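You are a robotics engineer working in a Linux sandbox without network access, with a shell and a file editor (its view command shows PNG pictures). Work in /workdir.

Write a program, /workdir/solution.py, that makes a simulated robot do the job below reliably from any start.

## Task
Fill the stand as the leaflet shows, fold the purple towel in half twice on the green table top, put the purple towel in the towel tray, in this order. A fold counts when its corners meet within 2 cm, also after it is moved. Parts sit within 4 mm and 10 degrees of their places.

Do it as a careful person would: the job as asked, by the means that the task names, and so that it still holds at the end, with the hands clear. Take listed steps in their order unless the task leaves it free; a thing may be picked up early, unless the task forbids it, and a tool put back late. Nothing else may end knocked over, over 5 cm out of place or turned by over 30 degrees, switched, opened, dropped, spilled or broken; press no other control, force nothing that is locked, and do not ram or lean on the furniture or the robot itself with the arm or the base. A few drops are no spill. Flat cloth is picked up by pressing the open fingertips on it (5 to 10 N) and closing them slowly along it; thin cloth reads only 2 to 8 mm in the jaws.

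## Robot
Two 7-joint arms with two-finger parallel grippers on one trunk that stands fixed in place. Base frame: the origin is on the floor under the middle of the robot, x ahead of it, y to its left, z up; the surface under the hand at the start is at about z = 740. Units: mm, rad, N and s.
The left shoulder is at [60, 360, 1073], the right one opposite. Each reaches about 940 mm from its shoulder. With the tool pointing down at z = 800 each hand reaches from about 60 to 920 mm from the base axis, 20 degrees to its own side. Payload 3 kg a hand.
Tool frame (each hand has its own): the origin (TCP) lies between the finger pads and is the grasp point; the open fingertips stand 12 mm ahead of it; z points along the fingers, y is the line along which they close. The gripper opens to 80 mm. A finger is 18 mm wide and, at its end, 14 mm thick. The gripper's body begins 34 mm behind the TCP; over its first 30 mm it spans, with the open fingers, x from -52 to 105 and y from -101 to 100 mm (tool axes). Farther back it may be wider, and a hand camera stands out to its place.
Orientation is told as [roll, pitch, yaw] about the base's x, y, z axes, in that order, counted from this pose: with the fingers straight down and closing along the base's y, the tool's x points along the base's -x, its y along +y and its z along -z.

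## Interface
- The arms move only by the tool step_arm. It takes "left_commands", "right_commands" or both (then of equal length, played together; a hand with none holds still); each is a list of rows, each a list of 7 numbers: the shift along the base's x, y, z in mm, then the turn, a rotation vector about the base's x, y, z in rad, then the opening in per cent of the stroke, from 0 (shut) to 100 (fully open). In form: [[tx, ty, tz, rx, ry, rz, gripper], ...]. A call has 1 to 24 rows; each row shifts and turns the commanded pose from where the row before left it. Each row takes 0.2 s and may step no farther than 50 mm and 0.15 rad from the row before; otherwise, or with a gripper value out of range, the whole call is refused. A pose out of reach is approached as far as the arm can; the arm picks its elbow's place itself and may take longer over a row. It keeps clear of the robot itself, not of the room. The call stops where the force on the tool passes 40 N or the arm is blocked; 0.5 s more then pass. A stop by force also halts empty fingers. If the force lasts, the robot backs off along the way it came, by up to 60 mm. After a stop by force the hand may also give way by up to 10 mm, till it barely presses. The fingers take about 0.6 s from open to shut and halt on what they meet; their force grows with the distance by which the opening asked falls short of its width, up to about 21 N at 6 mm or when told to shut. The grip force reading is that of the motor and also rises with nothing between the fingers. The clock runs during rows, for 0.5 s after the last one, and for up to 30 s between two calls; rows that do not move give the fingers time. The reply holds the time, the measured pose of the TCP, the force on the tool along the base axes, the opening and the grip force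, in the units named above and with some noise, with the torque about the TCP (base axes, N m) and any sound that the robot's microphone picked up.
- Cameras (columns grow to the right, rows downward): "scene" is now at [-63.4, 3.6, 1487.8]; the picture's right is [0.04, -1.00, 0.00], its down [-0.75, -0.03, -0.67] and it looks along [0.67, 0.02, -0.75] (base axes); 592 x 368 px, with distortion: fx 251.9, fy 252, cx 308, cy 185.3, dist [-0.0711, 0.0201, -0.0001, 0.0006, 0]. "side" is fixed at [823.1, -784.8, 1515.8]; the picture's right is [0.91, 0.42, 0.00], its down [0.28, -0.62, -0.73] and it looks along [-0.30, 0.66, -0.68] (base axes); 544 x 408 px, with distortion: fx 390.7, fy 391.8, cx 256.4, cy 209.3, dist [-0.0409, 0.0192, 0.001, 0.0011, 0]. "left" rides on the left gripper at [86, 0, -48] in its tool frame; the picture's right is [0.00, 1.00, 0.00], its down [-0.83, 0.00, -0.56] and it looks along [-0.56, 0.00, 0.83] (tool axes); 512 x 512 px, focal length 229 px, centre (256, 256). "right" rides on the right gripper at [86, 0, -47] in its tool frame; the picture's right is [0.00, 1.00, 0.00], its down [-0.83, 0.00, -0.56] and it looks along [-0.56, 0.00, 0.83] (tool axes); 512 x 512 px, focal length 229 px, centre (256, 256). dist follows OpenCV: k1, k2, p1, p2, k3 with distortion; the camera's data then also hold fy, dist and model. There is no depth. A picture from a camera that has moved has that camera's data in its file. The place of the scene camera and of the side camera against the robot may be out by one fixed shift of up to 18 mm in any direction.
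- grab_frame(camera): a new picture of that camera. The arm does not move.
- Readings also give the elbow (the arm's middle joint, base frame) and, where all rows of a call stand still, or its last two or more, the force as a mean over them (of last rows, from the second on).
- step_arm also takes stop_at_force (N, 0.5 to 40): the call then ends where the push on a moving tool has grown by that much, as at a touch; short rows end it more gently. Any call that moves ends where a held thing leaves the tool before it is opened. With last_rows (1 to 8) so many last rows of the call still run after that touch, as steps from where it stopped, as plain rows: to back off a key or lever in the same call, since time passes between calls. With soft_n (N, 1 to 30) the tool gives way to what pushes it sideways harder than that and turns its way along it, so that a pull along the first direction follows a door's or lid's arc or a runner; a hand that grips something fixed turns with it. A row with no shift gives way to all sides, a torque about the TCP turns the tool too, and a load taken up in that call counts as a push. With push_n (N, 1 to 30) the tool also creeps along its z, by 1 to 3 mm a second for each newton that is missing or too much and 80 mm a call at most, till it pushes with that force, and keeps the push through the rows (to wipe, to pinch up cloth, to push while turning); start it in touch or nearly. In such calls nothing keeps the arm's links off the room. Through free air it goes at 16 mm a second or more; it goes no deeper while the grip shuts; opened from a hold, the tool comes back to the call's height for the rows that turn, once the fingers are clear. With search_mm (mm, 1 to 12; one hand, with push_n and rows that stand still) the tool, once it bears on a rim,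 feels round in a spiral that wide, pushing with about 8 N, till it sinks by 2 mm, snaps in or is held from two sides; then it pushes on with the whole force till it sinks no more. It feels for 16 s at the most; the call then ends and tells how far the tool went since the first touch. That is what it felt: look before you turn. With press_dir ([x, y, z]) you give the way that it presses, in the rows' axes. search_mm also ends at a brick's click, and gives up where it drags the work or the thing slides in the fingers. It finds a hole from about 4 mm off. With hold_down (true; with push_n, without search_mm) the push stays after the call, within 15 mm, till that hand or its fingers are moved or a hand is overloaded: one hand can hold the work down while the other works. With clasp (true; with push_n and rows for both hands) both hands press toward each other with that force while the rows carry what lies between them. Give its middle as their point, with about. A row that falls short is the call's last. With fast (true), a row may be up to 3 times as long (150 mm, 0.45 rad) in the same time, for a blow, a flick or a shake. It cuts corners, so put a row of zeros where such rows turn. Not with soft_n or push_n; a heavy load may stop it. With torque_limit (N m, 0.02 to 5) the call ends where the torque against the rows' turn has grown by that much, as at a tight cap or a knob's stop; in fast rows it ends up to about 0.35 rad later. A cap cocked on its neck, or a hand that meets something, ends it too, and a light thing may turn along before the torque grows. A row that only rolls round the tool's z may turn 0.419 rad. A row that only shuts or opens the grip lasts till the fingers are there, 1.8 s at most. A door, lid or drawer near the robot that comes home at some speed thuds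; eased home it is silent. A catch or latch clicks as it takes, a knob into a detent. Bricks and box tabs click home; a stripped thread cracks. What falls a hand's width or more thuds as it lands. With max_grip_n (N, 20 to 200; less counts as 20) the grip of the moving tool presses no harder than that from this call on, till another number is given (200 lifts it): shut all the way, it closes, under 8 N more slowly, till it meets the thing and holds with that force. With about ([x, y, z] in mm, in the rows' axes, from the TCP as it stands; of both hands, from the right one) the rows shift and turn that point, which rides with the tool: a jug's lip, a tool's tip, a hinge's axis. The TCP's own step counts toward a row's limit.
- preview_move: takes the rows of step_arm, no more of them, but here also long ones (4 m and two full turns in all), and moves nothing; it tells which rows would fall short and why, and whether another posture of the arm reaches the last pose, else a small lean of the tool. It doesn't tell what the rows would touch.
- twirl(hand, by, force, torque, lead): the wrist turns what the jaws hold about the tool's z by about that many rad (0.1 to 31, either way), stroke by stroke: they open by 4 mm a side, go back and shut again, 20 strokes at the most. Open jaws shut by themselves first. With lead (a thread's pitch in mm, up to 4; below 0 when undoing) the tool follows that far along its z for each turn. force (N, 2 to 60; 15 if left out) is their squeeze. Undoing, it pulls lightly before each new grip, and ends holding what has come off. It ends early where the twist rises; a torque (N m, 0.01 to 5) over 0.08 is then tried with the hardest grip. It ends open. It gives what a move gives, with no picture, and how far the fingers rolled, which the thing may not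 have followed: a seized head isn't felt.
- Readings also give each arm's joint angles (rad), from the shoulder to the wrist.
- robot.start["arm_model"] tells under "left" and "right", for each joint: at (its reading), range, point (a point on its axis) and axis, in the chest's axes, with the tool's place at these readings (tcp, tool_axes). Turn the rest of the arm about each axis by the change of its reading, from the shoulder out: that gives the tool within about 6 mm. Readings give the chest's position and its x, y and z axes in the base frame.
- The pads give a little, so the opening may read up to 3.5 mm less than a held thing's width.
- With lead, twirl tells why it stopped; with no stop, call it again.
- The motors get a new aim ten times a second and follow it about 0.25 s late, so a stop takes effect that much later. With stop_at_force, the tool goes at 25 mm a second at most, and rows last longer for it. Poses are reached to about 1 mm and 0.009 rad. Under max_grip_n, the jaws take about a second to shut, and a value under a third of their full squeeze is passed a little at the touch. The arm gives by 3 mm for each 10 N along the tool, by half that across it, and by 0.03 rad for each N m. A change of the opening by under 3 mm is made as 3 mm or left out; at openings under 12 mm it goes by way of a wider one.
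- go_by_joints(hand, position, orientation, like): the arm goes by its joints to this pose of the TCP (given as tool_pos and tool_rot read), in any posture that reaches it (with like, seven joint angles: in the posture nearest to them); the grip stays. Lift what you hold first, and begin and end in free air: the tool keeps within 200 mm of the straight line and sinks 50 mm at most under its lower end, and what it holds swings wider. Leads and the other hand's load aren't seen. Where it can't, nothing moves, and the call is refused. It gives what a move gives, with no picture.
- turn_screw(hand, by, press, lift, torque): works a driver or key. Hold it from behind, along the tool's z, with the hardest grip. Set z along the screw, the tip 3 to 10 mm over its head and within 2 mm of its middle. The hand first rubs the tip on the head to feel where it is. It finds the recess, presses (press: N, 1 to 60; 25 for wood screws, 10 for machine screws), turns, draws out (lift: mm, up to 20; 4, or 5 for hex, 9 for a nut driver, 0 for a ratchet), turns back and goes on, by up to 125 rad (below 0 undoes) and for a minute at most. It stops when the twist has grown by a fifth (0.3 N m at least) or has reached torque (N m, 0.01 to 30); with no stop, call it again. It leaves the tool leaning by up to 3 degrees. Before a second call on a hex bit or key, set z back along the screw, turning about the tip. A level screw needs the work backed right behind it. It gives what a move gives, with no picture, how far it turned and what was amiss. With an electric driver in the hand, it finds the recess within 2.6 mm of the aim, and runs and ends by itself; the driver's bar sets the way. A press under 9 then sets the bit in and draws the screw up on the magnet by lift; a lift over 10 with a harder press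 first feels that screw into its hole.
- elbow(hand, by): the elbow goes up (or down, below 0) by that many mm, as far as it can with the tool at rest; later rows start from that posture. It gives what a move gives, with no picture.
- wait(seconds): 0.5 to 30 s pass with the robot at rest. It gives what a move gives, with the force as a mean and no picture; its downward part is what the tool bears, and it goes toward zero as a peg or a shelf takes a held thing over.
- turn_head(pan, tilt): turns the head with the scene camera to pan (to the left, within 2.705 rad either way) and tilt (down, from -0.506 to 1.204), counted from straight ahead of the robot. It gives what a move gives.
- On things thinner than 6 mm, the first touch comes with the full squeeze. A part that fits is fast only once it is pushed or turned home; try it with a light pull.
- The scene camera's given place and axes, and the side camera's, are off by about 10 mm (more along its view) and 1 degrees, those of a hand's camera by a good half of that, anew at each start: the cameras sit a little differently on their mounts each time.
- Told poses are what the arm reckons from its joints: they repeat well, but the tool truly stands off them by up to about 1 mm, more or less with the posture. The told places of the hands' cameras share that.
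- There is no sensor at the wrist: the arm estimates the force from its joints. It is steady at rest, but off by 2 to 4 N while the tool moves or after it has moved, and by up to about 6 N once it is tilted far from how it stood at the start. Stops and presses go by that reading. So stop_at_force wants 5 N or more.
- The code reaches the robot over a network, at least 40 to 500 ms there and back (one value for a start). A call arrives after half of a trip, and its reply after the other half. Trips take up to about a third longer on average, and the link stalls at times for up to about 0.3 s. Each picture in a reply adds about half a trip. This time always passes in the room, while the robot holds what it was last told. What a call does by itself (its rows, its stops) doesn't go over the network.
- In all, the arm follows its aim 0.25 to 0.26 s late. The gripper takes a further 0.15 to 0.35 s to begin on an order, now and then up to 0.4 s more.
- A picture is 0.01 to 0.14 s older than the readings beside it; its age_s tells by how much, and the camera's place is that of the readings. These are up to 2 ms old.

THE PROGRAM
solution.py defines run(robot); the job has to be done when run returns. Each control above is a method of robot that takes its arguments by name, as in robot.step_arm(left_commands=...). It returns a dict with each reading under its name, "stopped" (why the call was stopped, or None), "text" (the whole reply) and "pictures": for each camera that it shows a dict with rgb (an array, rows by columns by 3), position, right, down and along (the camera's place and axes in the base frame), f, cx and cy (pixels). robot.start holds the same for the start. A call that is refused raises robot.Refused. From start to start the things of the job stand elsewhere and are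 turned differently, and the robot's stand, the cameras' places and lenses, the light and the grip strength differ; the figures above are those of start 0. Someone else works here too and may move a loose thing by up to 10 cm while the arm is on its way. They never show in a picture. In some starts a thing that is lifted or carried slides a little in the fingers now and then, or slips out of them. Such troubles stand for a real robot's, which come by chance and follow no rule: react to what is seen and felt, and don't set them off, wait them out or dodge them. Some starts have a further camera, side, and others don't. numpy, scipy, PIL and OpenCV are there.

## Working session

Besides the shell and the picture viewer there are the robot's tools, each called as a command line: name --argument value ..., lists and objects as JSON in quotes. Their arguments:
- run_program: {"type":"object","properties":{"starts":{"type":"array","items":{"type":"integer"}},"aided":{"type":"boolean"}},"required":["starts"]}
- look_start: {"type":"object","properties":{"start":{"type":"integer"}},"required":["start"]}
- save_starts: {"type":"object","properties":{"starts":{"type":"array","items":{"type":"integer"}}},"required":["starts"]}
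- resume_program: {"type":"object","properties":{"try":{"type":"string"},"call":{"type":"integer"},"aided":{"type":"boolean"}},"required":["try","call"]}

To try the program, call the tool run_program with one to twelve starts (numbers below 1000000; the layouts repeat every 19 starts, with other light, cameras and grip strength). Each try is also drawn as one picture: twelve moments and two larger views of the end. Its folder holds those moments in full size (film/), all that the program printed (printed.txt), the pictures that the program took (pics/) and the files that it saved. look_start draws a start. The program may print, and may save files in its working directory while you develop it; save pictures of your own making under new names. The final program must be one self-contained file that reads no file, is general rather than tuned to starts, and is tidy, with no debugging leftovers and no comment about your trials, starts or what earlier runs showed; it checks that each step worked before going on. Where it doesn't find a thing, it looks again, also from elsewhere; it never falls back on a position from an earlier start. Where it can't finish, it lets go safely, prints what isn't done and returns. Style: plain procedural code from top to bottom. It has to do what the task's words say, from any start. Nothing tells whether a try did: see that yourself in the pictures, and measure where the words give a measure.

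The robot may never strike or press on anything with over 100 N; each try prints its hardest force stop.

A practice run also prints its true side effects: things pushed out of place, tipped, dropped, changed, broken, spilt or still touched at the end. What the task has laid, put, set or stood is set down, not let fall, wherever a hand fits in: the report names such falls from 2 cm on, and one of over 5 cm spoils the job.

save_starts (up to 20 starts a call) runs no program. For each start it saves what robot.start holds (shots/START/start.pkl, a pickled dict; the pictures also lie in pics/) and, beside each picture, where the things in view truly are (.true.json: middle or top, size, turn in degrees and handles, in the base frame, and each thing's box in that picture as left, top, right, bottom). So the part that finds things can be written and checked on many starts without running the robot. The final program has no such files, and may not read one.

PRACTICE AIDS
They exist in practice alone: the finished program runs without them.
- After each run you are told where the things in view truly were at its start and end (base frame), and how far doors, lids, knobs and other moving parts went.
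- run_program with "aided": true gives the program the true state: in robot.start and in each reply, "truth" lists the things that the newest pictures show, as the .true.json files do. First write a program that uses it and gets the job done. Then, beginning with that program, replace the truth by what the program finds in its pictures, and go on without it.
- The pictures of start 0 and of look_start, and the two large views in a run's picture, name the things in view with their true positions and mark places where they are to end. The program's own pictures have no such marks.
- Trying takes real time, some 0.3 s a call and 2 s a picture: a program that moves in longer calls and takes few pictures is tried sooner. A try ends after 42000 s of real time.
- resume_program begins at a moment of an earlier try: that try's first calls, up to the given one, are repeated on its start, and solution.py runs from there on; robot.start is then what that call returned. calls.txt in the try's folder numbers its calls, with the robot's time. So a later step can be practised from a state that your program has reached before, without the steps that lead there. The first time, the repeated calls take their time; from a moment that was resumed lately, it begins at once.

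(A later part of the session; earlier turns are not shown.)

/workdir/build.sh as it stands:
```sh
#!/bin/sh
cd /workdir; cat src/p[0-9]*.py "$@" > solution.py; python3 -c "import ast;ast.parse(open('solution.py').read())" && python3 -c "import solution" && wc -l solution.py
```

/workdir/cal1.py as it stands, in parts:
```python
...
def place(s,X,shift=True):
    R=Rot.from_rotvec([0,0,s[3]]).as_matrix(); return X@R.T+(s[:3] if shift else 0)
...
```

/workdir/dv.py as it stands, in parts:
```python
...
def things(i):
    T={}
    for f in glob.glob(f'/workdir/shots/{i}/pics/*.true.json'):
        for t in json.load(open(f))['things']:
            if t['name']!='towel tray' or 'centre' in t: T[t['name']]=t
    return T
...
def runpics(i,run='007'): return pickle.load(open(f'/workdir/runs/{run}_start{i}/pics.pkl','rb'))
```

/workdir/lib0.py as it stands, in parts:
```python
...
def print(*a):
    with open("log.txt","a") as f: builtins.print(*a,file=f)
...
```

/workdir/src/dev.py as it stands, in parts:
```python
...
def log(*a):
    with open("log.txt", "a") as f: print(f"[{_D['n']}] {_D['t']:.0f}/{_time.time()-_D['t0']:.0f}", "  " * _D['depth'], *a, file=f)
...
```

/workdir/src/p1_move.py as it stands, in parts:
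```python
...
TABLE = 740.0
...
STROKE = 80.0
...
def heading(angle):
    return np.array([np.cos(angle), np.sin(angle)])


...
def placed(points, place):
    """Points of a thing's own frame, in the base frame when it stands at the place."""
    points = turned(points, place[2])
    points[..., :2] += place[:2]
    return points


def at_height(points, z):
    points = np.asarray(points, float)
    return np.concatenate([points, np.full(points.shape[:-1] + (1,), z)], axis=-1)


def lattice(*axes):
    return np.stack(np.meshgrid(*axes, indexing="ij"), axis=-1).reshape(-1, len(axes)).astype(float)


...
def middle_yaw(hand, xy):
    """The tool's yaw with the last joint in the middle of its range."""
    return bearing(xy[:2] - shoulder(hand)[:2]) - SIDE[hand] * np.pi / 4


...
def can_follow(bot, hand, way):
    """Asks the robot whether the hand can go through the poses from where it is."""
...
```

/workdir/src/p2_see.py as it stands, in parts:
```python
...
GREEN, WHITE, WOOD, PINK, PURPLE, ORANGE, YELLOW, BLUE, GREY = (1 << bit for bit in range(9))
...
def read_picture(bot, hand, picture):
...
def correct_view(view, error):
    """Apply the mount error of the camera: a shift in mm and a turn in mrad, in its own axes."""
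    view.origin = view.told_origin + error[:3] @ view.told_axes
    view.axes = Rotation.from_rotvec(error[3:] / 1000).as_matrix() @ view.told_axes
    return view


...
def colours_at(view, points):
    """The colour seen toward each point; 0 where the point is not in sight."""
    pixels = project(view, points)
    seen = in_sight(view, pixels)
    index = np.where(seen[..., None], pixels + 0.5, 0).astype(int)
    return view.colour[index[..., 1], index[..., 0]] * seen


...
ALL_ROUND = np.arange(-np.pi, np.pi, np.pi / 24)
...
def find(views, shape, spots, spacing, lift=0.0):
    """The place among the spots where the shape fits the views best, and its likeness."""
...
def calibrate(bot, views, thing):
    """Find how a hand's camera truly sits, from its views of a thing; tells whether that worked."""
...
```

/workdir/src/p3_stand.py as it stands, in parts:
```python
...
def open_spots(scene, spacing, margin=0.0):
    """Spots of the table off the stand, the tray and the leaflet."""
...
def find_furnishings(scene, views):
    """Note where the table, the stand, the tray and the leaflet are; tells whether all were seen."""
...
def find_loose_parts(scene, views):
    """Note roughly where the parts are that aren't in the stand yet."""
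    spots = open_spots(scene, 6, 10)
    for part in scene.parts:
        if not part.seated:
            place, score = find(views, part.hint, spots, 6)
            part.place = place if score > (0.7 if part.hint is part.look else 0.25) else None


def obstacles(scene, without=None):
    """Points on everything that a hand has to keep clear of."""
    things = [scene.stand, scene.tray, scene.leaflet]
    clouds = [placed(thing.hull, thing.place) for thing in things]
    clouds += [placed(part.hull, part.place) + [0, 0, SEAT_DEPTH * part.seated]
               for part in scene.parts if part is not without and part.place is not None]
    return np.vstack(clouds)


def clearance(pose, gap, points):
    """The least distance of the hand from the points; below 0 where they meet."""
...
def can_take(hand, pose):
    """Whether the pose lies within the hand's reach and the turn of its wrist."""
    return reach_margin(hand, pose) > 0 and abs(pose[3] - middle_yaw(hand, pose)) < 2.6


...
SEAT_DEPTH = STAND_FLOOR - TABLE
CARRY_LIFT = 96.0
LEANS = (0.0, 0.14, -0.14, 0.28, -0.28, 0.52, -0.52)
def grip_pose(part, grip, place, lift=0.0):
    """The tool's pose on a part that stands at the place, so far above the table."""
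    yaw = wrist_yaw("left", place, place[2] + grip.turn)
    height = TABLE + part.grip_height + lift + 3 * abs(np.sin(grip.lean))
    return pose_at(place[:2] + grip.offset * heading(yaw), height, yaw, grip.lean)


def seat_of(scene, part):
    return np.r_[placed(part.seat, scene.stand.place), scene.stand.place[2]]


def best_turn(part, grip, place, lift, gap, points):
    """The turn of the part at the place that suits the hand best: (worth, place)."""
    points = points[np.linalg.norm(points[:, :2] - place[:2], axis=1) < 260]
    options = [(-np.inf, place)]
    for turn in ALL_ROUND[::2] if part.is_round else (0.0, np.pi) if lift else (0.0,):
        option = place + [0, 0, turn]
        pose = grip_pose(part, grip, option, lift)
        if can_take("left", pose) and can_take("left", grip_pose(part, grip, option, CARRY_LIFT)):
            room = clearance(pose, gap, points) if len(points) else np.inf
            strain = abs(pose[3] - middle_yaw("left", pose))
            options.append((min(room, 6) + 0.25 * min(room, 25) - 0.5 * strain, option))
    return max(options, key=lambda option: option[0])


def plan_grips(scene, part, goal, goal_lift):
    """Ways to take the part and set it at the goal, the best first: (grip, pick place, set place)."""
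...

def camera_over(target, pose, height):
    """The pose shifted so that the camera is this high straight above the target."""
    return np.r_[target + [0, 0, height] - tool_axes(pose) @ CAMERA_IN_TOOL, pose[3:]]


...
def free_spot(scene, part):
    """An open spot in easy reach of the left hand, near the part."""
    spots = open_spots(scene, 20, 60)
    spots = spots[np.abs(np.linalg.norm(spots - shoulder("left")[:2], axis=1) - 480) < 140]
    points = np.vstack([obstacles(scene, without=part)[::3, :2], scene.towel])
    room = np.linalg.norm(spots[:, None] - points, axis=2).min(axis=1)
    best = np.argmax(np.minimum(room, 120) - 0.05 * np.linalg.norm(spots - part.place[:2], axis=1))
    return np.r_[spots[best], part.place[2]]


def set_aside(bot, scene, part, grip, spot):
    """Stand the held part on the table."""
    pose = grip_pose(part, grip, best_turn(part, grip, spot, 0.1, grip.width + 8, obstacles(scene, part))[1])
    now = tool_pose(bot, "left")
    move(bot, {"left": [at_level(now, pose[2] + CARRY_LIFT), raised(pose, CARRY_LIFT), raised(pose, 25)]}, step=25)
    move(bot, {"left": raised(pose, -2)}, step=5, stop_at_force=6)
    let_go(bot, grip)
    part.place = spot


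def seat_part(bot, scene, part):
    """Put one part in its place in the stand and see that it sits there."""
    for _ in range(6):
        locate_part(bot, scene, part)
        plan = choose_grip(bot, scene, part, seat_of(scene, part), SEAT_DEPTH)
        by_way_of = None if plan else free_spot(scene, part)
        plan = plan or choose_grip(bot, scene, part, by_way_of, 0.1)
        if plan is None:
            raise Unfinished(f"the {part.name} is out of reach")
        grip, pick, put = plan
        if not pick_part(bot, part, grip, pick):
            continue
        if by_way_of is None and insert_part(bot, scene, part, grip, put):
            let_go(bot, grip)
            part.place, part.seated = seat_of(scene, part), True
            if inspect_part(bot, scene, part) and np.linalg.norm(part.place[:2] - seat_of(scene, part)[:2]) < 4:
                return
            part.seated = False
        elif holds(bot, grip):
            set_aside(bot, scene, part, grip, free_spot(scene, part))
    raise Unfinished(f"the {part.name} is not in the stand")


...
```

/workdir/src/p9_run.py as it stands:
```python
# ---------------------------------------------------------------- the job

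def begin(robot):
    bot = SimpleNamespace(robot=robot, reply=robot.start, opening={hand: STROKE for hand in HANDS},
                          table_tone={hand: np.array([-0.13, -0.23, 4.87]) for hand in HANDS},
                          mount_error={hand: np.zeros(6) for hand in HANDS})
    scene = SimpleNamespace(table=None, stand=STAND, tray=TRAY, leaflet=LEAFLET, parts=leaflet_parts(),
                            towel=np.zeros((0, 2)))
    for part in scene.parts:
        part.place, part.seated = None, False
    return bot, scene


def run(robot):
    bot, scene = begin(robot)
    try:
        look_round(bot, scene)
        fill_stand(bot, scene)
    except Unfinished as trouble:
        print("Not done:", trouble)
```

```bash
cd /workdir; cat > off.py <<'EOF'
import sys,time,glob
exec(''.join(open(f).read() for f in sorted(glob.glob('/workdir/src/p[0-9]*.py'))))
from dv import things,runpics,tile,pickle
np.set_printoptions(precision=1,suppress=True,linewidth=170)
NAMES={'beaker':'guest beaker','shampoo':'small shampoo bottle','bath foam':'small bath foam bottle','lotion':'small lotion bottle','soap':'guest soap'}
def new():
    return begin(SimpleNamespace(start={'left_finger_gap':80,'right_finger_gap':80}))
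def views_of(bot,P):
    V=[]
    for v in P:
        bot.reply[v['hand']+'_finger_gap']=v.get('gap',80)
        if v.get('mount') is not None: bot.mount_error[v['hand']]=v['mount']
        V.append(read_picture(bot,v['hand'],v['pic']))
    return V
def labelimg(v):
    C={GREEN:(60,110,60),WHITE:(255,255,255),WOOD:(140,90,40),PINK:(255,150,170),PURPLE:(140,0,200),ORANGE:(255,70,0),YELLOW:(255,255,0),BLUE:(0,60,255),GREY:(90,90,90)}
    im=np.zeros(v.colour.shape+(3,),np.uint8)
    for k,c in C.items(): im[v.colour==k]=c
    return im
def tplace(t): return np.r_[t['centre'][:2],np.radians(t['yaw'])]
def true_scene(i):
    bot,scene=new(); T=things(i); c=np.array(T['green table top']['top'][:2])
    scene.table=np.array([c-[360,690],c+[360,690]]); scene.stand.place=tplace(T['guest stand'])
    scene.tray.place=tplace(T['towel tray']) if 'towel tray' in T and 'centre' in T['towel tray'] else np.array([600,-450,-1.57])
    if 'guest stand leaflet' in T:
        p=tplace(T['guest stand leaflet']); p[2]+=np.pi/2; p[:2]-=96*heading(p[2]); scene.leaflet.place=p
    else: scene.leaflet.place=np.array([scene.stand.place[0]+150,scene.stand.place[1]-100,0])
    for p in scene.parts: p.place=tplace(T[NAMES[p.name]])
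    return bot,scene
EOF
cat > t1.py <<'EOF'
from off import *
for i in (1,5,6,10,11,18):
    bot,scene=new(); P=runpics(i); T=things(i); V=views_of(bot,P); t0=time.time()
    ok=find_furnishings(scene,V[:2]); print(i,ok,scene.table.ravel(),T['green table top']['top'],scene.leaflet.place,round(time.time()-t0,1)); t0=time.time()
    print('  cal',calibrate(bot,V[2:9],scene.stand),bot.mount_error['left'],round(time.time()-t0,1)); t0=time.time()
    for v in V: correct_view(v,bot.mount_error[v.hand])
    spots=open_spots(scene,6,10)
    for p in scene.parts:
        pl,sc=find(V[:2],p.hint,spots,6); print('   ',p.name,pl[:2]-T[NAMES[p.name]]['centre'][:2],round(sc,2),end='')
    print(round(time.time()-t0,1))
EOF
python3 t1.py; cat > t2.py <<'EOF'
from off import *
for i in range(19):
    bot,scene=true_scene(i); out=[]; t0=time.time()
    for p in scene.parts:
        pl=plan_grips(scene,p,seat_of(scene,p),SEAT_DEPTH)
        if pl:
            g,a,b=pl[0]; pts=obstacles(scene,p); A=grip_pose(p,g,a); B=grip_pose(p,g,b,SEAT_DEPTH)
            out.append(f"{p.name[:2]} l{g.lean} o{g.offset:.0f} y{A[3]:.1f},{B[3]:.1f} c{clearance(A,min(80,g.width+24),pts):.0f},{clearance(B,g.width+8,pts):.0f}")
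        else: out.append(p.name+' NONE')
        p.place,p.seated=seat_of(scene,p),True
    print(i,' | '.join(out),round(time.time()-t0,1))
EOF
python3 t2.py
```

```text
1 True [ 196. -688.  924.  704.] [565.0, 0.0, 740.0] [712.4 345.1   0.1] 4.7
  cal True [ 1.8 -2.7  4.2  8.7  4.9 -7.4] 0.8
    beaker [0.8 1.5] 0.9    shampoo [226.6 285. ] 0.27    bath foam [-4.9 -6.2] 0.47    lotion [-6.5  1.5] 0.44    soap [ 0.6 -9.1] 1.00.9
5 True [ 396. -776. 1092.  592.] [765.0, -100.0, 740.0] [856.7 237.   -0.1] 5.9
  cal True [ 3.4 -4.3  4.   1.2  0.9  7.4] 1.4
    beaker [ 1.8 -0.8] 0.8    shampoo [2.  0.8] 0.33    bath foam [3.5 4.8] 0.48    lotion [-1.5  0. ] 0.42    soap [-6.  14.8] 1.01.2
6 True [ 340. -640. 1084.  744.] [715.0, 50.0, 740.0] [816.5 354.6  -0. ] 4.7
  cal True [-4.6  4.3  0.   4.9  1.1 -9. ] 0.6
    beaker [-0.7 -0.9] 0.95    shampoo [-1.5  1.1] 0.43    bath foam [-2.4 -0.8] 0.61    lotion [2.  0.5] 0.44    soap [-8.7 -6.2] 1.00.7
10 True [ 196. -704.  940.  680.] [565.0, 0.0, 740.0] [612.2 413.5   0.1] 3.2
  cal True [-0.7 -0.8 -4.1  8.6 -9.2 -2.8] 0.7
    beaker [ 1.2 -2.1] 0.91    shampoo [0.5 1.8] 0.22    bath foam [0.  3.4] 0.5    lotion [ 4.8 12.5] 0.39    soap [-11.7   2.3] 1.01.0
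11 True [ 196. -696.  932.  696.] [565.0, 0.0, 740.0] [661.7 351.9   0. ] 4.6
  cal True [ 4.2 -4.  -4.   7.6  9.7 -8.6] 1.3
    beaker [0.4 0.8] 0.86    shampoo [ 2.8 -2.5] 0.44    bath foam [ 1.2 -2.2] 0.61    lotion [ 172.  -985.2] 0.22    soap [ -4.2 -11.9] 1.00.7
18 True [ 348. -808. 1092.  584.] [715.0, -100.0, 740.0] [806.2 184.8  -0.1] 5.3
  cal True [ 0.7  4.6 -4.7 -6.4 -3.4  5.9] 1.2
    beaker [ 1.2 -1.8] 0.86    shampoo [  256.2 -1096.1] 0.12    bath foam [-1. -1.] 0.28    lotion [-16.8 -11.9] 0.33    soap [-5.7 -9.6] 1.00.7
0 be l0.0 o0 y-1.4,-0.6 c31,28 | sh l-0.28 o0 y-2.3,-0.1 c31,21 | ba l0.0 o0 y-1.1,-1.4 c88,6 | lo l0.28 o0 y-1.6,-0.9 c75,17 | so l-0.14 o0 y-0.1,1.0 c75,3 1.0
1 be l0.0 o0 y-1.0,-0.7 c23,28 | sh l-0.14 o0 y-2.1,-0.9 c47,19 | ba l-0.14 o0 y-2.6,0.4 c61,7 | lo l0.28 o0 y-1.3,-2.3 c85,17 | so l-0.52 o0 y-3.2,-0.4 c88,2 0.6
2 be l0.0 o0 y-1.4,-0.7 c37,28 | sh l0.28 o0 y-1.4,-1.0 c28,21 | ba l0.14 o0 y-1.6,-0.2 c30,7 | lo l0.28 o0 y-1.1,0.3 c50,17 | so l0.52 o0 y-1.0,-1.0 c104,2 1.6
3 be l0.0 o0 y-0.7,-0.6 c25,27 | sh l-0.14 o0 y-0.3,-1.1 c33,19 | ba l0.0 o0 y-0.6,-1.4 c71,6 | lo l0.28 o0 y-1.4,-2.4 c34,17 | so l-0.14 o0 y-0.8,-0.6 c151,3 1.7
4 be l0.14 o0 y-1.2,-0.8 c24,27 | sh l-0.28 o0 y-0.3,0.3 c26,21 | ba l0.0 o0 y-0.7,-1.0 c38,6 | lo l0.28 o0 y-1.4,-0.5 c127,17 | so l-0.14 o0 y0.1,1.3 c20,3 1.4
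5 be l0.14 o0 y-2.1,-0.7 c28,27 | sh l-0.14 o0 y0.2,-1.2 c28,19 | ba l0.0 o0 y0.4,-1.5 c32,6 | lo l-0.28 o0 y-1.4,0.6 c31,17 | so l-0.14 o0 y0.2,-0.7 c23,3 1.7
6 be l0.0 o0 y-1.0,-0.2 c53,28 | sh l0.28 o0 y-1.0,-0.4 c48,21 | ba l0.0 o0 y0.0,-0.4 c30,6 | lo l-0.28 o0 y-0.1,-1.5 c25,17 | so l-0.14 o0 y-1.5,-2.8 c51,3 1.6
7 be l0.0 o0 y-1.3,-1.0 c22,28 | sh l0.28 o0 y-1.6,0.6 c30,21 | ba l0.0 o0 y-1.8,-0.7 c8,6 | lo l-0.28 o0 y-1.2,-0.2 c26,17 | so l-0.14 o0 y-1.6,-1.5 c28,3 1.6
8 be l0.0 o0 y-0.4,-0.9 c32,28 | sh l-0.14 o0 y-1.3,-2.4 c28,19 | ba l0.0 o0 y-1.5,-1.1 c26,6 | lo l-0.28 o0 y-1.5,-0.6 c32,17 | so l-0.14 o0 y0.4,-1.9 c100,3 1.5
9 be l0.0 o0 y-1.4,-0.5 c26,28 | sh l0.28 o0 y-1.6,-1.1 c28,19 | ba l0.14 o0 y-0.9,-0.5 c29,7 | lo l0.28 o0 y-0.0,-0.0 c27,17 | so l0.52 o0 y0.2,-1.3 c75,2 1.4
10 be l0.0 o0 y-0.2,-0.7 c37,28 | sh l0.52 o0 y-1.0,-0.7 c35,21 | ba l0.0 o0 y-1.4,-0.2 c103,6 | lo l0.14 o0 y-0.1,0.3 c27,13 | so l0.52 o0 y-2.3,-1.0 c67,2 1.6
11 be l0.0 o0 y-1.5,-0.5 c26,28 | sh l0.28 o0 y-1.3,-0.5 c51,21 | ba l0.0 o0 y-1.3,-0.2 c70,6 | lo l-0.28 o0 y-1.9,-1.3 c51,17 | soap NONE 1.5
12 be l0.0 o0 y-1.2,-0.9 c54,26 | sh l-0.14 o0 y-1.2,-0.3 c34,19 | ba l0.0 o0 y-0.6,-0.6 c27,6 | lotion NONE | so l-0.14 o0 y-1.1,0.2 c75,3 1.6
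13 be l0.0 o0 y-1.1,-0.9 c53,28 | sh l0.28 o0 y0.0,0.4 c24,21 | ba l-0.14 o0 y-2.7,-0.9 c14,7 | lo l-0.28 o0 y-1.9,-0.4 c44,17 | so l-0.14 o0 y-0.4,-1.7 c107,3 1.6
14 be l0.0 o0 y-1.0,-0.6 c30,28 | sh l0.28 o0 y-0.8,-1.4 c30,21 | ba l0.0 o0 y-0.6,-0.6 c36,6 | lo l0.28 o0 y-0.4,-0.1 c76,17 | so l-0.14 o0 y0.1,1.7 c118,3 1.8
15 be l0.0 o0 y-1.1,-0.7 c38,28 | sh l-0.28 o0 y0.7,-0.7 c25,21 | ba l0.0 o0 y-1.4,-1.0 c36,6 | lo l0.28 o0 y-1.7,-2.0 c32,17 | so l-0.14 o0 y0.3,-0.2 c47,3 1.8
16 be l0.14 o0 y-1.1,-0.6 c26,27 | sh l0.28 o0 y-1.1,-0.1 c33,21 | ba l0.0 o0 y-1.3,0.2 c60,6 | lo l-0.28 o0 y-0.8,-0.9 c59,17 | so l-0.14 o0 y-0.6,-2.2 c54,3 1.6
17 be l0.0 o0 y-1.2,-1.0 c32,28 | sh l-0.14 o0 y-1.4,-1.8 c55,19 | ba l0.0 o0 y-1.7,-0.5 c66,6 | lo l-0.28 o0 y-1.4,-0.0 c45,17 | so l-0.14 o0 y0.5,-1.3 c52,3 1.6
18 be l0.0 o0 y-1.2,-1.0 c59,28 | sh l-0.28 o0 y-0.8,-1.0 c28,21 | ba l0.0 o0 y-1.0,-1.0 c35,6 | lo l0.28 o0 y-0.6,-2.0 c26,17 | so l-0.14 o0 y-1.0,-0.2 c172,3 0.8
```

```bash
cd /workdir; python3 - <<'EOF'
s=open('src/p3_stand.py').read()
def rep(a,b):
    global s
    assert s.count(a)==1,a
    s=s.replace(a,b)
rep('''            part.place = place if score > (0.7 if part.hint is part.look else 0.25) else None
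''','''            part.place = place if score > (0.65 if part.hint is part.look else 0.1) else None
    spots = at_height(open_spots(scene, 12), TABLE + 20)
    colours = np.array([colours_at(view, spots) for view in views])
    scene.towel = spots[2 * np.sum(colours == PURPLE, axis=0) > np.count_nonzero(colours, axis=0)]
''')
rep('''def obstacles(scene, without=None):
    """Points on everything that a hand has to keep clear of."""
    things = [scene.stand, scene.tray, scene.leaflet]
    clouds = [placed(thing.hull, thing.place) for thing in things]
    clouds += [placed(part.hull, part.place) + [0, 0, SEAT_DEPTH * part.seated]
               for part in scene.parts if part is not without and part.place is not None]
    return np.vstack(clouds)
''','''def obstacles(scene, *without):
    """Points on the things that a hand has to keep clear of."""
    things = [(thing, 0.0) for thing in (scene.stand, scene.tray, scene.leaflet)]
    things += [(part, SEAT_DEPTH * part.seated) for part in scene.parts if part.place is not None]
    return np.vstack([placed(thing.hull, thing.place) + [0, 0, lift] for thing, lift in things
                      if not any(thing is other for other in without)])
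''')
i=s.index('def best_turn('); j=s.index('def camera_over')
s=s[:i]+'''def best_turn(part, grip, place, turns, lift, gap, points):
    """Of these turns of the part at the place, the one that suits the hand best: (worth, place)."""
    points = points[np.linalg.norm(points[:, :2] - place[:2], axis=1) < 260]
    options = [(-np.inf, place)]
    for turn in turns:
        option = place + [0, 0, turn]
        pose = grip_pose(part, grip, option, lift)
        if can_take("left", pose) and can_take("left", grip_pose(part, grip, option, CARRY_LIFT)):
            room = clearance(pose, gap, points) if len(points) else np.inf
            strain = abs(pose[3] - middle_yaw("left", pose))
            if room > 2:
                options.append((min(room, 8) + 0.2 * min(room, 20) - 0.5 * strain, option))
    return max(options, key=lambda option: option[0])


def plan_grips(scene, part, spot=None):
    """Ways to take the part to its seat, or else to a spot, the best first: (grip, pick place, set place)."""
    any_turn = ALL_ROUND[::2]
    at_pick = np.vstack([obstacles(scene, part), scene.towel])
    if spot is None:
        goal, turns, lift = seat_of(scene, part), any_turn if part.is_round else (0, np.pi), SEAT_DEPTH
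    else:
        goal, turns, lift = spot, any_turn, 0.0
    at_goal = obstacles(scene, part, scene.stand) if spot is None else at_pick
    plans = []
    for turn, width in part.grips:
        for flip, offset in [(0.0, 0.0)] if part.is_round else lattice([0, np.pi], [0, -7]):
            for lean in LEANS:
                grip = SimpleNamespace(turn=turn + flip, lean=lean, offset=offset, width=width)
                worth, pick = best_turn(part, grip, part.place, any_turn if part.is_round else (0,), 0.0,
                                        min(width + 24, STROKE), at_pick)
                goal_worth, put = best_turn(part, grip, goal, turns, lift, width + 8, at_goal)
                if np.isfinite(worth + goal_worth):
                    plans.append((worth + goal_worth - 12 * abs(lean) - 0.1 * abs(offset), grip, pick, put))
    return [plan[1:] for plan in sorted(plans, key=lambda plan: -plan[0])]


def choose_grip(bot, scene, part, spot=None):
    """The best of the planned ways that the arm can follow, or None."""
    for grip, pick, put in plan_grips(scene, part, spot)[:6]:
        over_pick, over_put = (grip_pose(part, grip, place, CARRY_LIFT) for place in (pick, put))
        way = [over_pick, grip_pose(part, grip, pick), over_pick, over_put, grip_pose(part, grip, put)]
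        if can_follow(bot, "left", way):
            return grip, pick, put
    return None


'''+s[j:]
rep('''    points = np.vstack([obstacles(scene, without=part)[::3, :2], scene.towel])
''','''    points = np.vstack([obstacles(scene, part)[::3], scene.towel])[:, :2]
''')
rep('''    pose = grip_pose(part, grip, best_turn(part, grip, spot, 0.1, grip.width + 8, obstacles(scene, part))[1])
''','''    spot = best_turn(part, grip, spot, ALL_ROUND, 0.0, grip.width + 8, obstacles(scene, part))[1]
    pose = grip_pose(part, grip, spot)
''')
rep('''        plan = choose_grip(bot, scene, part, seat_of(scene, part), SEAT_DEPTH)
        by_way_of = None if plan else free_spot(scene, part)
        plan = plan or choose_grip(bot, scene, part, by_way_of, 0.1)
''','''        direct = choose_grip(bot, scene, part)
        plan = direct or choose_grip(bot, scene, part, free_spot(scene, part))
''')
rep("if by_way_of is None and insert_part","if direct and insert_part")
open('src/p3_stand.py','w').write(s)
s=open('src/p9_run.py').read(); rep("np.zeros((0, 2))","np.zeros((0, 3))"); open('src/p9_run.py','w').write(s)
s=open('t2.py').read(); rep("plan_grips(scene,p,seat_of(scene,p),SEAT_DEPTH)","plan_grips(scene,p)"); rep("width+8,pts)","width+8,obstacles(scene,p,scene.stand))"); open('t2.py','w').write(s)
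EOF
python3 t2.py | cut -c1-200; ./build.sh src/dev.py
```

```text
0 be l0.0 o0 y-1.4,-0.6 c31,101 | sh l0.0 o0 y-2.6,-0.9 c20,9 | ba l0.0 o0 y-1.1,-1.4 c88,6 | lo l0.0 o0 y-1.6,-0.9 c64,8 | so l-0.28 o-7 y-0.1,1.0 c74,16 1.4
1 be l0.0 o0 y-1.0,-0.7 c23,55 | sh l0.0 o0 y-1.9,-0.9 c32,10 | ba l-0.14 o0 y-2.6,0.4 c61,7 | lo l0.0 o0 y-1.3,-1.5 c94,8 | so l-0.52 o0 y-3.2,-0.4 c88,22 1.0
2 be l0.0 o0 y-1.4,-0.7 c37,117 | sh l0.14 o0 y-1.2,-1.2 c19,17 | ba l0.0 o0 y-1.6,-0.2 c22,6 | lo l0.0 o0 y-1.1,0.1 c51,8 | so l0.52 o0 y-1.0,-1.0 c104,13 1.3
3 be l0.0 o0 y-1.2,-0.8 c22,22 | sh l-0.14 o0 y-0.6,-1.1 c23,19 | ba l0.0 o0 y-0.6,-1.4 c71,6 | lo l0.0 o0 y0.4,-1.6 c22,8 | so l-0.14 o-7 y-0.8,-0.6 c152,7 1.4
4 be l0.0 o0 y-0.9,-0.8 c14,109 | sh l-0.14 o0 y-0.1,0.8 c20,19 | ba l0.0 o0 y-0.7,-1.0 c38,6 | lo l0.0 o0 y-1.4,-0.8 c117,8 | so l-0.28 o-7 y-3.0,1.3 c21,16 1.0
5 be l0.0 o0 y-2.1,-1.0 c19,24 | sh l-0.14 o0 y0.2,-1.2 c28,19 | ba l0.0 o0 y-1.5,-1.5 c18,6 | lo l0.0 o0 y-1.4,-1.7 c31,8 | so l-0.28 o-7 y0.2,-0.7 c38,16 1.4
6 be l0.0 o0 y-1.0,-0.4 c53,20 | sh l0.0 o0 y-1.0,-0.4 c47,9 | ba l0.0 o0 y0.0,-0.4 c30,6 | lo l0.0 o0 y0.1,-0.7 c25,8 | so l-0.14 o0 y-1.5,-2.8 c51,3 1.3
7 be l0.0 o0 y-1.3,-1.0 c22,54 | sh l0.0 o0 y-1.8,-0.7 c24,9 | ba l0.0 o0 y-1.8,-0.7 c8,6 | lo l0.0 o0 y-1.2,-0.5 c40,8 | so l-0.28 o-7 y-1.6,-1.5 c20,16 1.5
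8 be l0.0 o0 y-0.7,-0.9 c22,49 | sh l0.0 o0 y-1.3,-0.9 c28,9 | ba l0.0 o0 y-1.0,-1.1 c25,6 | lo l0.0 o0 y-1.5,-0.9 c62,8 | so l-0.28 o-7 y0.4,-1.9 c114,16 0.8
9 be l0.0 o0 y-1.4,-0.5 c26,44 | sh l0.0 o0 y0.5,-0.8 c20,9 | ba l0.0 o0 y-0.9,-0.5 c21,6 | lo l0.0 o0 y-0.3,-0.3 c25,8 | so l0.52 o0 y0.2,-1.3 c75,14 0.7
10 be l0.0 o0 y-0.2,-0.7 c37,32 | sh l0.28 o0 y-0.5,-1.0 c14,23 | ba l0.0 o0 y-1.4,-0.2 c103,6 | lo l0.14 o0 y-0.1,0.1 c27,13 | so l0.52 o0 y-2.3,-1.0 c67,14 1.2
11 be l0.0 o0 y-1.5,-0.5 c26,87 | sh l0.0 o0 y-1.3,-0.5 c43,9 | ba l0.0 o0 y-1.3,-0.2 c70,6 | lo l-0.14 o0 y-2.1,-1.3 c55,13 | soap NONE 0.9
12 be l0.0 o0 y-1.2,-0.9 c54,26 | sh l-0.14 o0 y-1.2,-0.3 c34,19 | ba l0.0 o0 y-1.4,-0.6 c22,6 | lotion NONE | so l-0.28 o-7 y-1.1,0.2 c63,16 1.4
13 be l0.0 o0 y-1.1,-0.9 c53,28 | sh l0.14 o0 y-0.3,0.7 c16,17 | ba l-0.14 o0 y-2.7,-0.9 c14,7 | lo l-0.14 o0 y-1.9,-0.6 c47,13 | so l-0.28 o-7 y-0.4,-1.7 c110,16 0.7
14 be l0.0 o0 y-1.0,-0.6 c30,57 | sh l0.14 o0 y-1.1,-1.4 c20,16 | ba l0.0 o0 y-0.6,-0.6 c36,6 | lo l0.0 o0 y-0.4,-0.4 c92,8 | so l-0.28 o-7 y0.1,1.7 c132,16 0.7
15 be l0.0 o0 y-1.1,-0.7 c38,33 | sh l-0.14 o0 y0.9,-0.7 c21,19 | ba l0.0 o0 y-1.4,-1.0 c36,6 | lo l0.0 o0 y-1.4,-1.2 c29,8 | so l-0.28 o-7 y0.3,-0.2 c51,16 0.7
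16 be l0.0 o0 y-1.9,-0.6 c16,41 | sh l0.0 o0 y-1.1,-0.6 c43,9 | ba l0.0 o0 y-1.3,0.2 c60,6 | lo l0.0 o0 y-0.5,-0.6 c66,8 | so l-0.28 o-7 y-0.6,-2.2 c52,16 0.6
17 be l0.0 o0 y-1.2,-1.0 c32,70 | sh l0.0 o0 y-1.4,-0.8 c62,9 | ba l0.0 o0 y-1.7,-0.5 c66,6 | lo l0.0 o0 y-1.4,-0.3 c70,8 | so l-0.28 o-7 y0.5,-1.3 c65,16 0.6
18 be l0.0 o0 y-1.2,-1.0 c59,54 | sh l-0.14 o0 y-0.8,-0.7 c19,19 | ba l0.0 o0 y-1.0,-1.0 c35,6 | lo l0.0 o0 y-0.6,-1.3 c42,8 | so l-0.28 o-7 y-1.0,-0.2 c164,16 0.7
993 solution.py
```

```bash
cd /workdir
wc -l solution.py
```

```text
993 solution.py
```

run_program --starts '[0,1,2,7,10,11]' --aided true

```text
start 0: the program ran to its end; ended at 181 s after 118 calls; force stops 0; side effects: none; picture: runs/008_start0/film.png
truly, at the start (base frame, mm): guest stand middle [621.0, 357.0, 751.0], turned -34.0 degrees; guest beaker middle [516.0, 108.0, 778.0], turned -171.0 degrees; small shampoo bottle middle [479.0, 258.0, 778.0], turned 31.0 degrees; small bath foam bottle middle [402.0, 232.0, 778.0], turned 41.0 degrees; small lotion bottle middle [478.0, 12.0, 778.0], turned -44.0 degrees; guest soap middle [617.0, 87.0, 751.0], turned 84.0 degrees; purple towel middle [623.0, -148.0, 761.0], its own corners [[509.0, -176.0, 743.0], [607.0, -242.0, 752.0], [782.0, -231.0, 743.0], [541.0, -181.0, 800.0]], 27% lying open; green table top top [715.0, -100.0, 740.0], turned -90.0 degrees; towel tray top [656.0, -424.0, 744.0], turned -77.0 degrees; towel tray middle [656.0, -424.0, 752.0], turned -77.0 degrees; guest stand leaflet middle [883.0, 141.0, 873.0], turned -81.0 degrees
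truly, at the end (base frame, mm): guest stand middle [621.0, 357.0, 751.0], turned -34.0 degrees; guest beaker middle [656.0, 410.0, 784.0], turned -130.0 degrees; small shampoo bottle middle [583.0, 375.0, 784.0], turned 133.0 degrees; small bath foam bottle middle [618.0, 352.0, 784.0], turned 22.0 degrees; small lotion bottle middle [659.0, 230.0, 753.0], turned 56.0 degrees; guest soap middle [617.0, 87.0, 751.0], turned 84.0 degrees; purple towel middle [623.0, -148.0, 761.0], its own corners [[509.0, -176.0, 743.0], [607.0, -242.0, 752.0], [782.0, -231.0, 743.0], [541.0, -181.0, 800.0]], 27% lying open; green table top top [715.0, -100.0, 740.0], turned -90.0 degrees; towel tray top [656.0, -424.0, 744.0], turned -77.0 degrees; guest stand leaflet middle [883.0, 141.0, 873.0], turned -81.0 degrees; towel tray middle [656.0, -424.0, 752.0], turned -77.0 degrees
Not done: the lotion was not found

start 1: the program ran to its end; ended at 281 s after 155 calls; force stops 0; side effects: none; picture: runs/008_start1/film.png
truly, at the start (base frame, mm): guest stand middle [527.0, 441.0, 751.0], turned -114.0 degrees; guest beaker middle [437.0, 192.0, 778.0], turned 94.0 degrees; small shampoo bottle middle [330.0, 216.0, 778.0], turned 102.0 degrees; small bath foam bottle middle [260.0, 142.0, 778.0], turned -73.0 degrees; small lotion bottle middle [553.0, 171.0, 778.0], turned 123.0 degrees; guest soap middle [258.0, 316.0, 751.0], turned -96.0 degrees; purple towel middle [488.0, -20.0, 760.0], its own corners [[371.0, -45.0, 743.0], [452.0, -91.0, 747.0], [630.0, -122.0, 743.0], [400.0, -33.0, 804.0]], 27% lying open; green table top top [565.0, 0.0, 740.0], turned -90.0 degrees; towel tray top [429.0, -271.0, 744.0], turned -113.0 degrees; towel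 tray middle [429.0, -271.0, 752.0], turned -113.0 degrees; guest stand leaflet middle [805.0, 355.0, 873.0], turned -85.0 degrees
truly, at the end (base frame, mm): guest stand middle [528.0, 441.0, 751.0], turned -114.0 degrees; guest beaker middle [587.0, 414.0, 784.0], turned 115.0 degrees; small shampoo bottle middle [541.0, 482.0, 784.0], turned 152.0 degrees; small bath foam bottle middle [524.0, 444.0, 784.0], turned 99.0 degrees; small lotion bottle middle [505.0, 406.0, 784.0], turned 98.0 degrees; guest soap middle [396.0, 285.0, 751.0], turned -149.0 degrees; purple towel middle [488.0, -20.0, 760.0], its own corners [[371.0, -45.0, 743.0], [452.0, -91.0, 747.0], [630.0, -122.0, 743.0], [400.0, -33.0, 804.0]], 27% lying open; green table top top [565.0, 0.0, 740.0], turned -90.0 degrees; towel tray top [429.0, -271.0, 744.0], turned -113.0 degrees; guest stand leaflet middle [805.0, 355.0, 873.0], turned -85.0 degrees; towel tray middle [429.0, -271.0, 752.0], turned -113.0 degrees
Not done: the soap is not in the stand

start 2: the program ran to its end; ended at 134 s after 78 calls; force stops 0; side effects: none; picture: runs/008_start2/film.png
truly, at the start (base frame, mm): guest stand middle [627.0, 390.0, 751.0], turned 35.0 degrees; guest beaker middle [691.0, 15.0, 778.0], turned -153.0 degrees; small shampoo bottle middle [539.0, 35.0, 778.0], turned -157.0 degrees; small bath foam bottle middle [491.0, 101.0, 778.0], turned -105.0 degrees; small lotion bottle middle [565.0, 182.0, 778.0], turned -109.0 degrees; guest soap middle [444.0, 198.0, 751.0], turned 31.0 degrees; purple towel middle [632.0, -106.0, 763.0], its own corners [[521.0, -160.0, 743.0], [632.0, -199.0, 767.0], [789.0, -146.0, 743.0], [570.0, -166.0, 793.0]], 26% lying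 open; green table top top [715.0, -100.0, 740.0], turned -90.0 degrees; towel tray top [603.0, -534.0, 744.0], turned -117.0 degrees; towel tray middle [603.0, -534.0, 752.0], turned -117.0 degrees
truly, at the end (base frame, mm): guest stand middle [627.0, 390.0, 751.0], turned 35.0 degrees; guest beaker middle [691.0, 15.0, 778.0], turned -153.0 degrees; small shampoo bottle middle [539.0, 35.0, 778.0], turned -157.0 degrees; small bath foam bottle middle [491.0, 101.0, 778.0], turned -105.0 degrees; small lotion bottle middle [565.0, 182.0, 778.0], turned -109.0 degrees; guest soap middle [444.0, 198.0, 751.0], turned 31.0 degrees; purple towel middle [632.0, -106.0, 763.0], its own corners [[521.0, -160.0, 743.0], [632.0, -199.0, 767.0], [789.0, -146.0, 743.0], [570.0, -166.0, 793.0]], 26% lying open; green table top top [715.0, -100.0, 740.0], turned -90.0 degrees; towel tray top [603.0, -534.0, 744.0], turned -117.0 degrees; towel tray middle [603.0, -534.0, 752.0], turned -117.0 degrees; guest stand leaflet middle [912.0, 212.0, 873.0], turned -97.0 degrees
Not done: the stand, the tray and the leaflet were not all found

start 7: the program ran to its end; ended at 206 s after 116 calls; force stops 0; side effects: none; picture: runs/008_start7/film.png
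truly, at the start (base frame, mm): guest stand middle [486.0, 325.0, 751.0], turned -177.0 degrees; guest beaker middle [642.0, 44.0, 778.0], turned 149.0 degrees; small shampoo bottle middle [474.0, 31.0, 778.0], turned -89.0 degrees; small bath foam bottle middle [537.0, 160.0, 778.0], turned -161.0 degrees; small lotion bottle middle [557.0, 103.0, 778.0], turned 53.0 degrees; guest soap middle [336.0, 172.0, 751.0], turned -2.0 degrees; purple towel middle [474.0, -114.0, 760.0], its own corners [[361.0, -149.0, 743.0], [448.0, -188.0, 748.0], [615.0, -205.0, 743.0], [388.0, -136.0, 803.0]], 27% lying open; green table top top [615.0, -100.0, 740.0], turned -90.0 degrees; towel tray top [498.0, -409.0, 744.0], turned -69.0 degrees; guest stand leaflet middle [826.0, 183.0, 873.0], turned -90.0 degrees; towel tray middle [498.0, -409.0, 752.0], turned -69.0 degrees
truly, at the end (base frame, mm): guest stand middle [486.0, 325.0, 751.0], turned -177.0 degrees; guest beaker middle [490.0, 262.0, 784.0], turned 167.0 degrees; small shampoo bottle middle [530.0, 334.0, 784.0], turned -41.0 degrees; small bath foam bottle middle [487.0, 331.0, 784.0], turned 7.0 degrees; small lotion bottle middle [557.0, 103.0, 778.0], turned 53.0 degrees; guest soap middle [336.0, 172.0, 751.0], turned -2.0 degrees; purple towel middle [474.0, -114.0, 760.0], its own corners [[361.0, -149.0, 743.0], [448.0, -188.0, 748.0], [615.0, -205.0, 743.0], [388.0, -136.0, 803.0]], 27% lying open; green table top top [615.0, -100.0, 740.0], turned -90.0 degrees; towel tray top [498.0, -409.0, 744.0], turned -69.0 degrees; guest stand leaflet middle [826.0, 183.0, 873.0], turned -90.0 degrees
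Not done: the lotion was not found

start 10: the program ran to its end; ended at 191 s after 128 calls; force stops 0; side effects: none; picture: runs/008_start10/film.png
truly, at the start (base frame, mm): guest stand middle [473.0, 354.0, 751.0], turned 34.0 degrees; guest beaker middle [399.0, 549.0, 778.0], turned 111.0 degrees; small shampoo bottle middle [297.0, 307.0, 778.0], turned -72.0 degrees; small bath foam bottle middle [326.0, 134.0, 778.0], turned 83.0 degrees; small lotion bottle middle [328.0, 414.0, 778.0], turned 42.0 degrees; guest soap middle [571.0, 122.0, 751.0], turned -43.0 degrees; purple towel middle [402.0, -19.0, 762.0], its own corners [[298.0, -80.0, 743.0], [398.0, -110.0, 767.0], [566.0, -50.0, 743.0], [342.0, -89.0, 781.0]], 26% lying open; green table top top [565.0, 0.0, 740.0], turned -90.0 degrees; towel tray top [478.0, -371.0, 744.0], turned -99.0 degrees; guest stand leaflet middle [718.0, 426.0, 873.0], turned -87.0 degrees; towel tray middle [478.0, -371.0, 752.0], turned -99.0 degrees
truly, at the end (base frame, mm): guest stand middle [474.0, 354.0, 751.0], turned 34.0 degrees; guest beaker middle [439.0, 408.0, 784.0], turned 85.0 degrees; small bath foam bottle middle [477.0, 350.0, 784.0], turned 69.0 degrees; small lotion bottle middle [512.0, 373.0, 784.0], turned 45.0 degrees; guest soap middle [509.0, 299.0, 757.0], turned 34.0 degrees; purple towel middle [402.0, -19.0, 762.0], its own corners [[298.0, -80.0, 743.0], [398.0, -110.0, 767.0], [566.0, -50.0, 743.0], [342.0, -89.0, 781.0]], 26% lying open; green table top top [565.0, 0.0, 740.0], turned -90.0 degrees; towel tray top [478.0, -371.0, 744.0], turned -99.0 degrees; guest stand leaflet middle [718.0, 426.0, 873.0], turned -87.0 degrees; towel tray middle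 [478.0, -371.0, 752.0], turned -99.0 degrees

start 11: the program ran to its end; ended at 239 s after 153 calls; force stops 0; side effects: none; picture: runs/008_start11/film.png
truly, at the start (base frame, mm): guest stand middle [526.0, 491.0, 751.0], turned 123.0 degrees; guest beaker middle [577.0, 168.0, 778.0], turned 138.0 degrees; small shampoo bottle middle [579.0, 44.0, 778.0], turned 18.0 degrees; small bath foam bottle middle [447.0, 130.0, 778.0], turned 0.0 degrees; small lotion bottle middle [349.0, 294.0, 778.0], turned 117.0 degrees; guest soap middle [293.0, 432.0, 751.0], turned 61.0 degrees; purple towel middle [505.0, -19.0, 762.0], its own corners [[388.0, -28.0, 743.0], [464.0, -88.0, 747.0], [631.0, -124.0, 743.0], [415.0, -30.0, 801.0]], 27% lying open; green table top top [565.0, 0.0, 740.0], turned -90.0 degrees; towel tray top [466.0, -246.0, 744.0], turned -87.0 degrees; guest stand leaflet middle [757.0, 350.0, 873.0], turned -90.0 degrees; towel tray middle [466.0, -246.0, 752.0], turned -87.0 degrees
truly, at the end (base frame, mm): guest stand middle [527.0, 491.0, 751.0], turned 122.0 degrees; guest beaker middle [473.0, 457.0, 784.0], turned -175.0 degrees; small shampoo bottle middle [557.0, 457.0, 784.0], turned 111.0 degrees; small bath foam bottle middle [533.0, 495.0, 784.0], turned 63.0 degrees; small lotion bottle middle [510.0, 530.0, 784.0], turned 164.0 degrees; guest soap middle [316.0, 584.0, 751.0], turned 84.0 degrees; purple towel middle [505.0, -19.0, 762.0], its own corners [[388.0, -28.0, 743.0], [464.0, -88.0, 747.0], [631.0, -124.0, 743.0], [415.0, -30.0, 801.0]], 27% lying open; green table top top [565.0, 0.0, 740.0], turned -90.0 degrees; towel tray top [466.0, -246.0, 744.0], turned -87.0 degrees
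Not done: the soap is not in the stand
```

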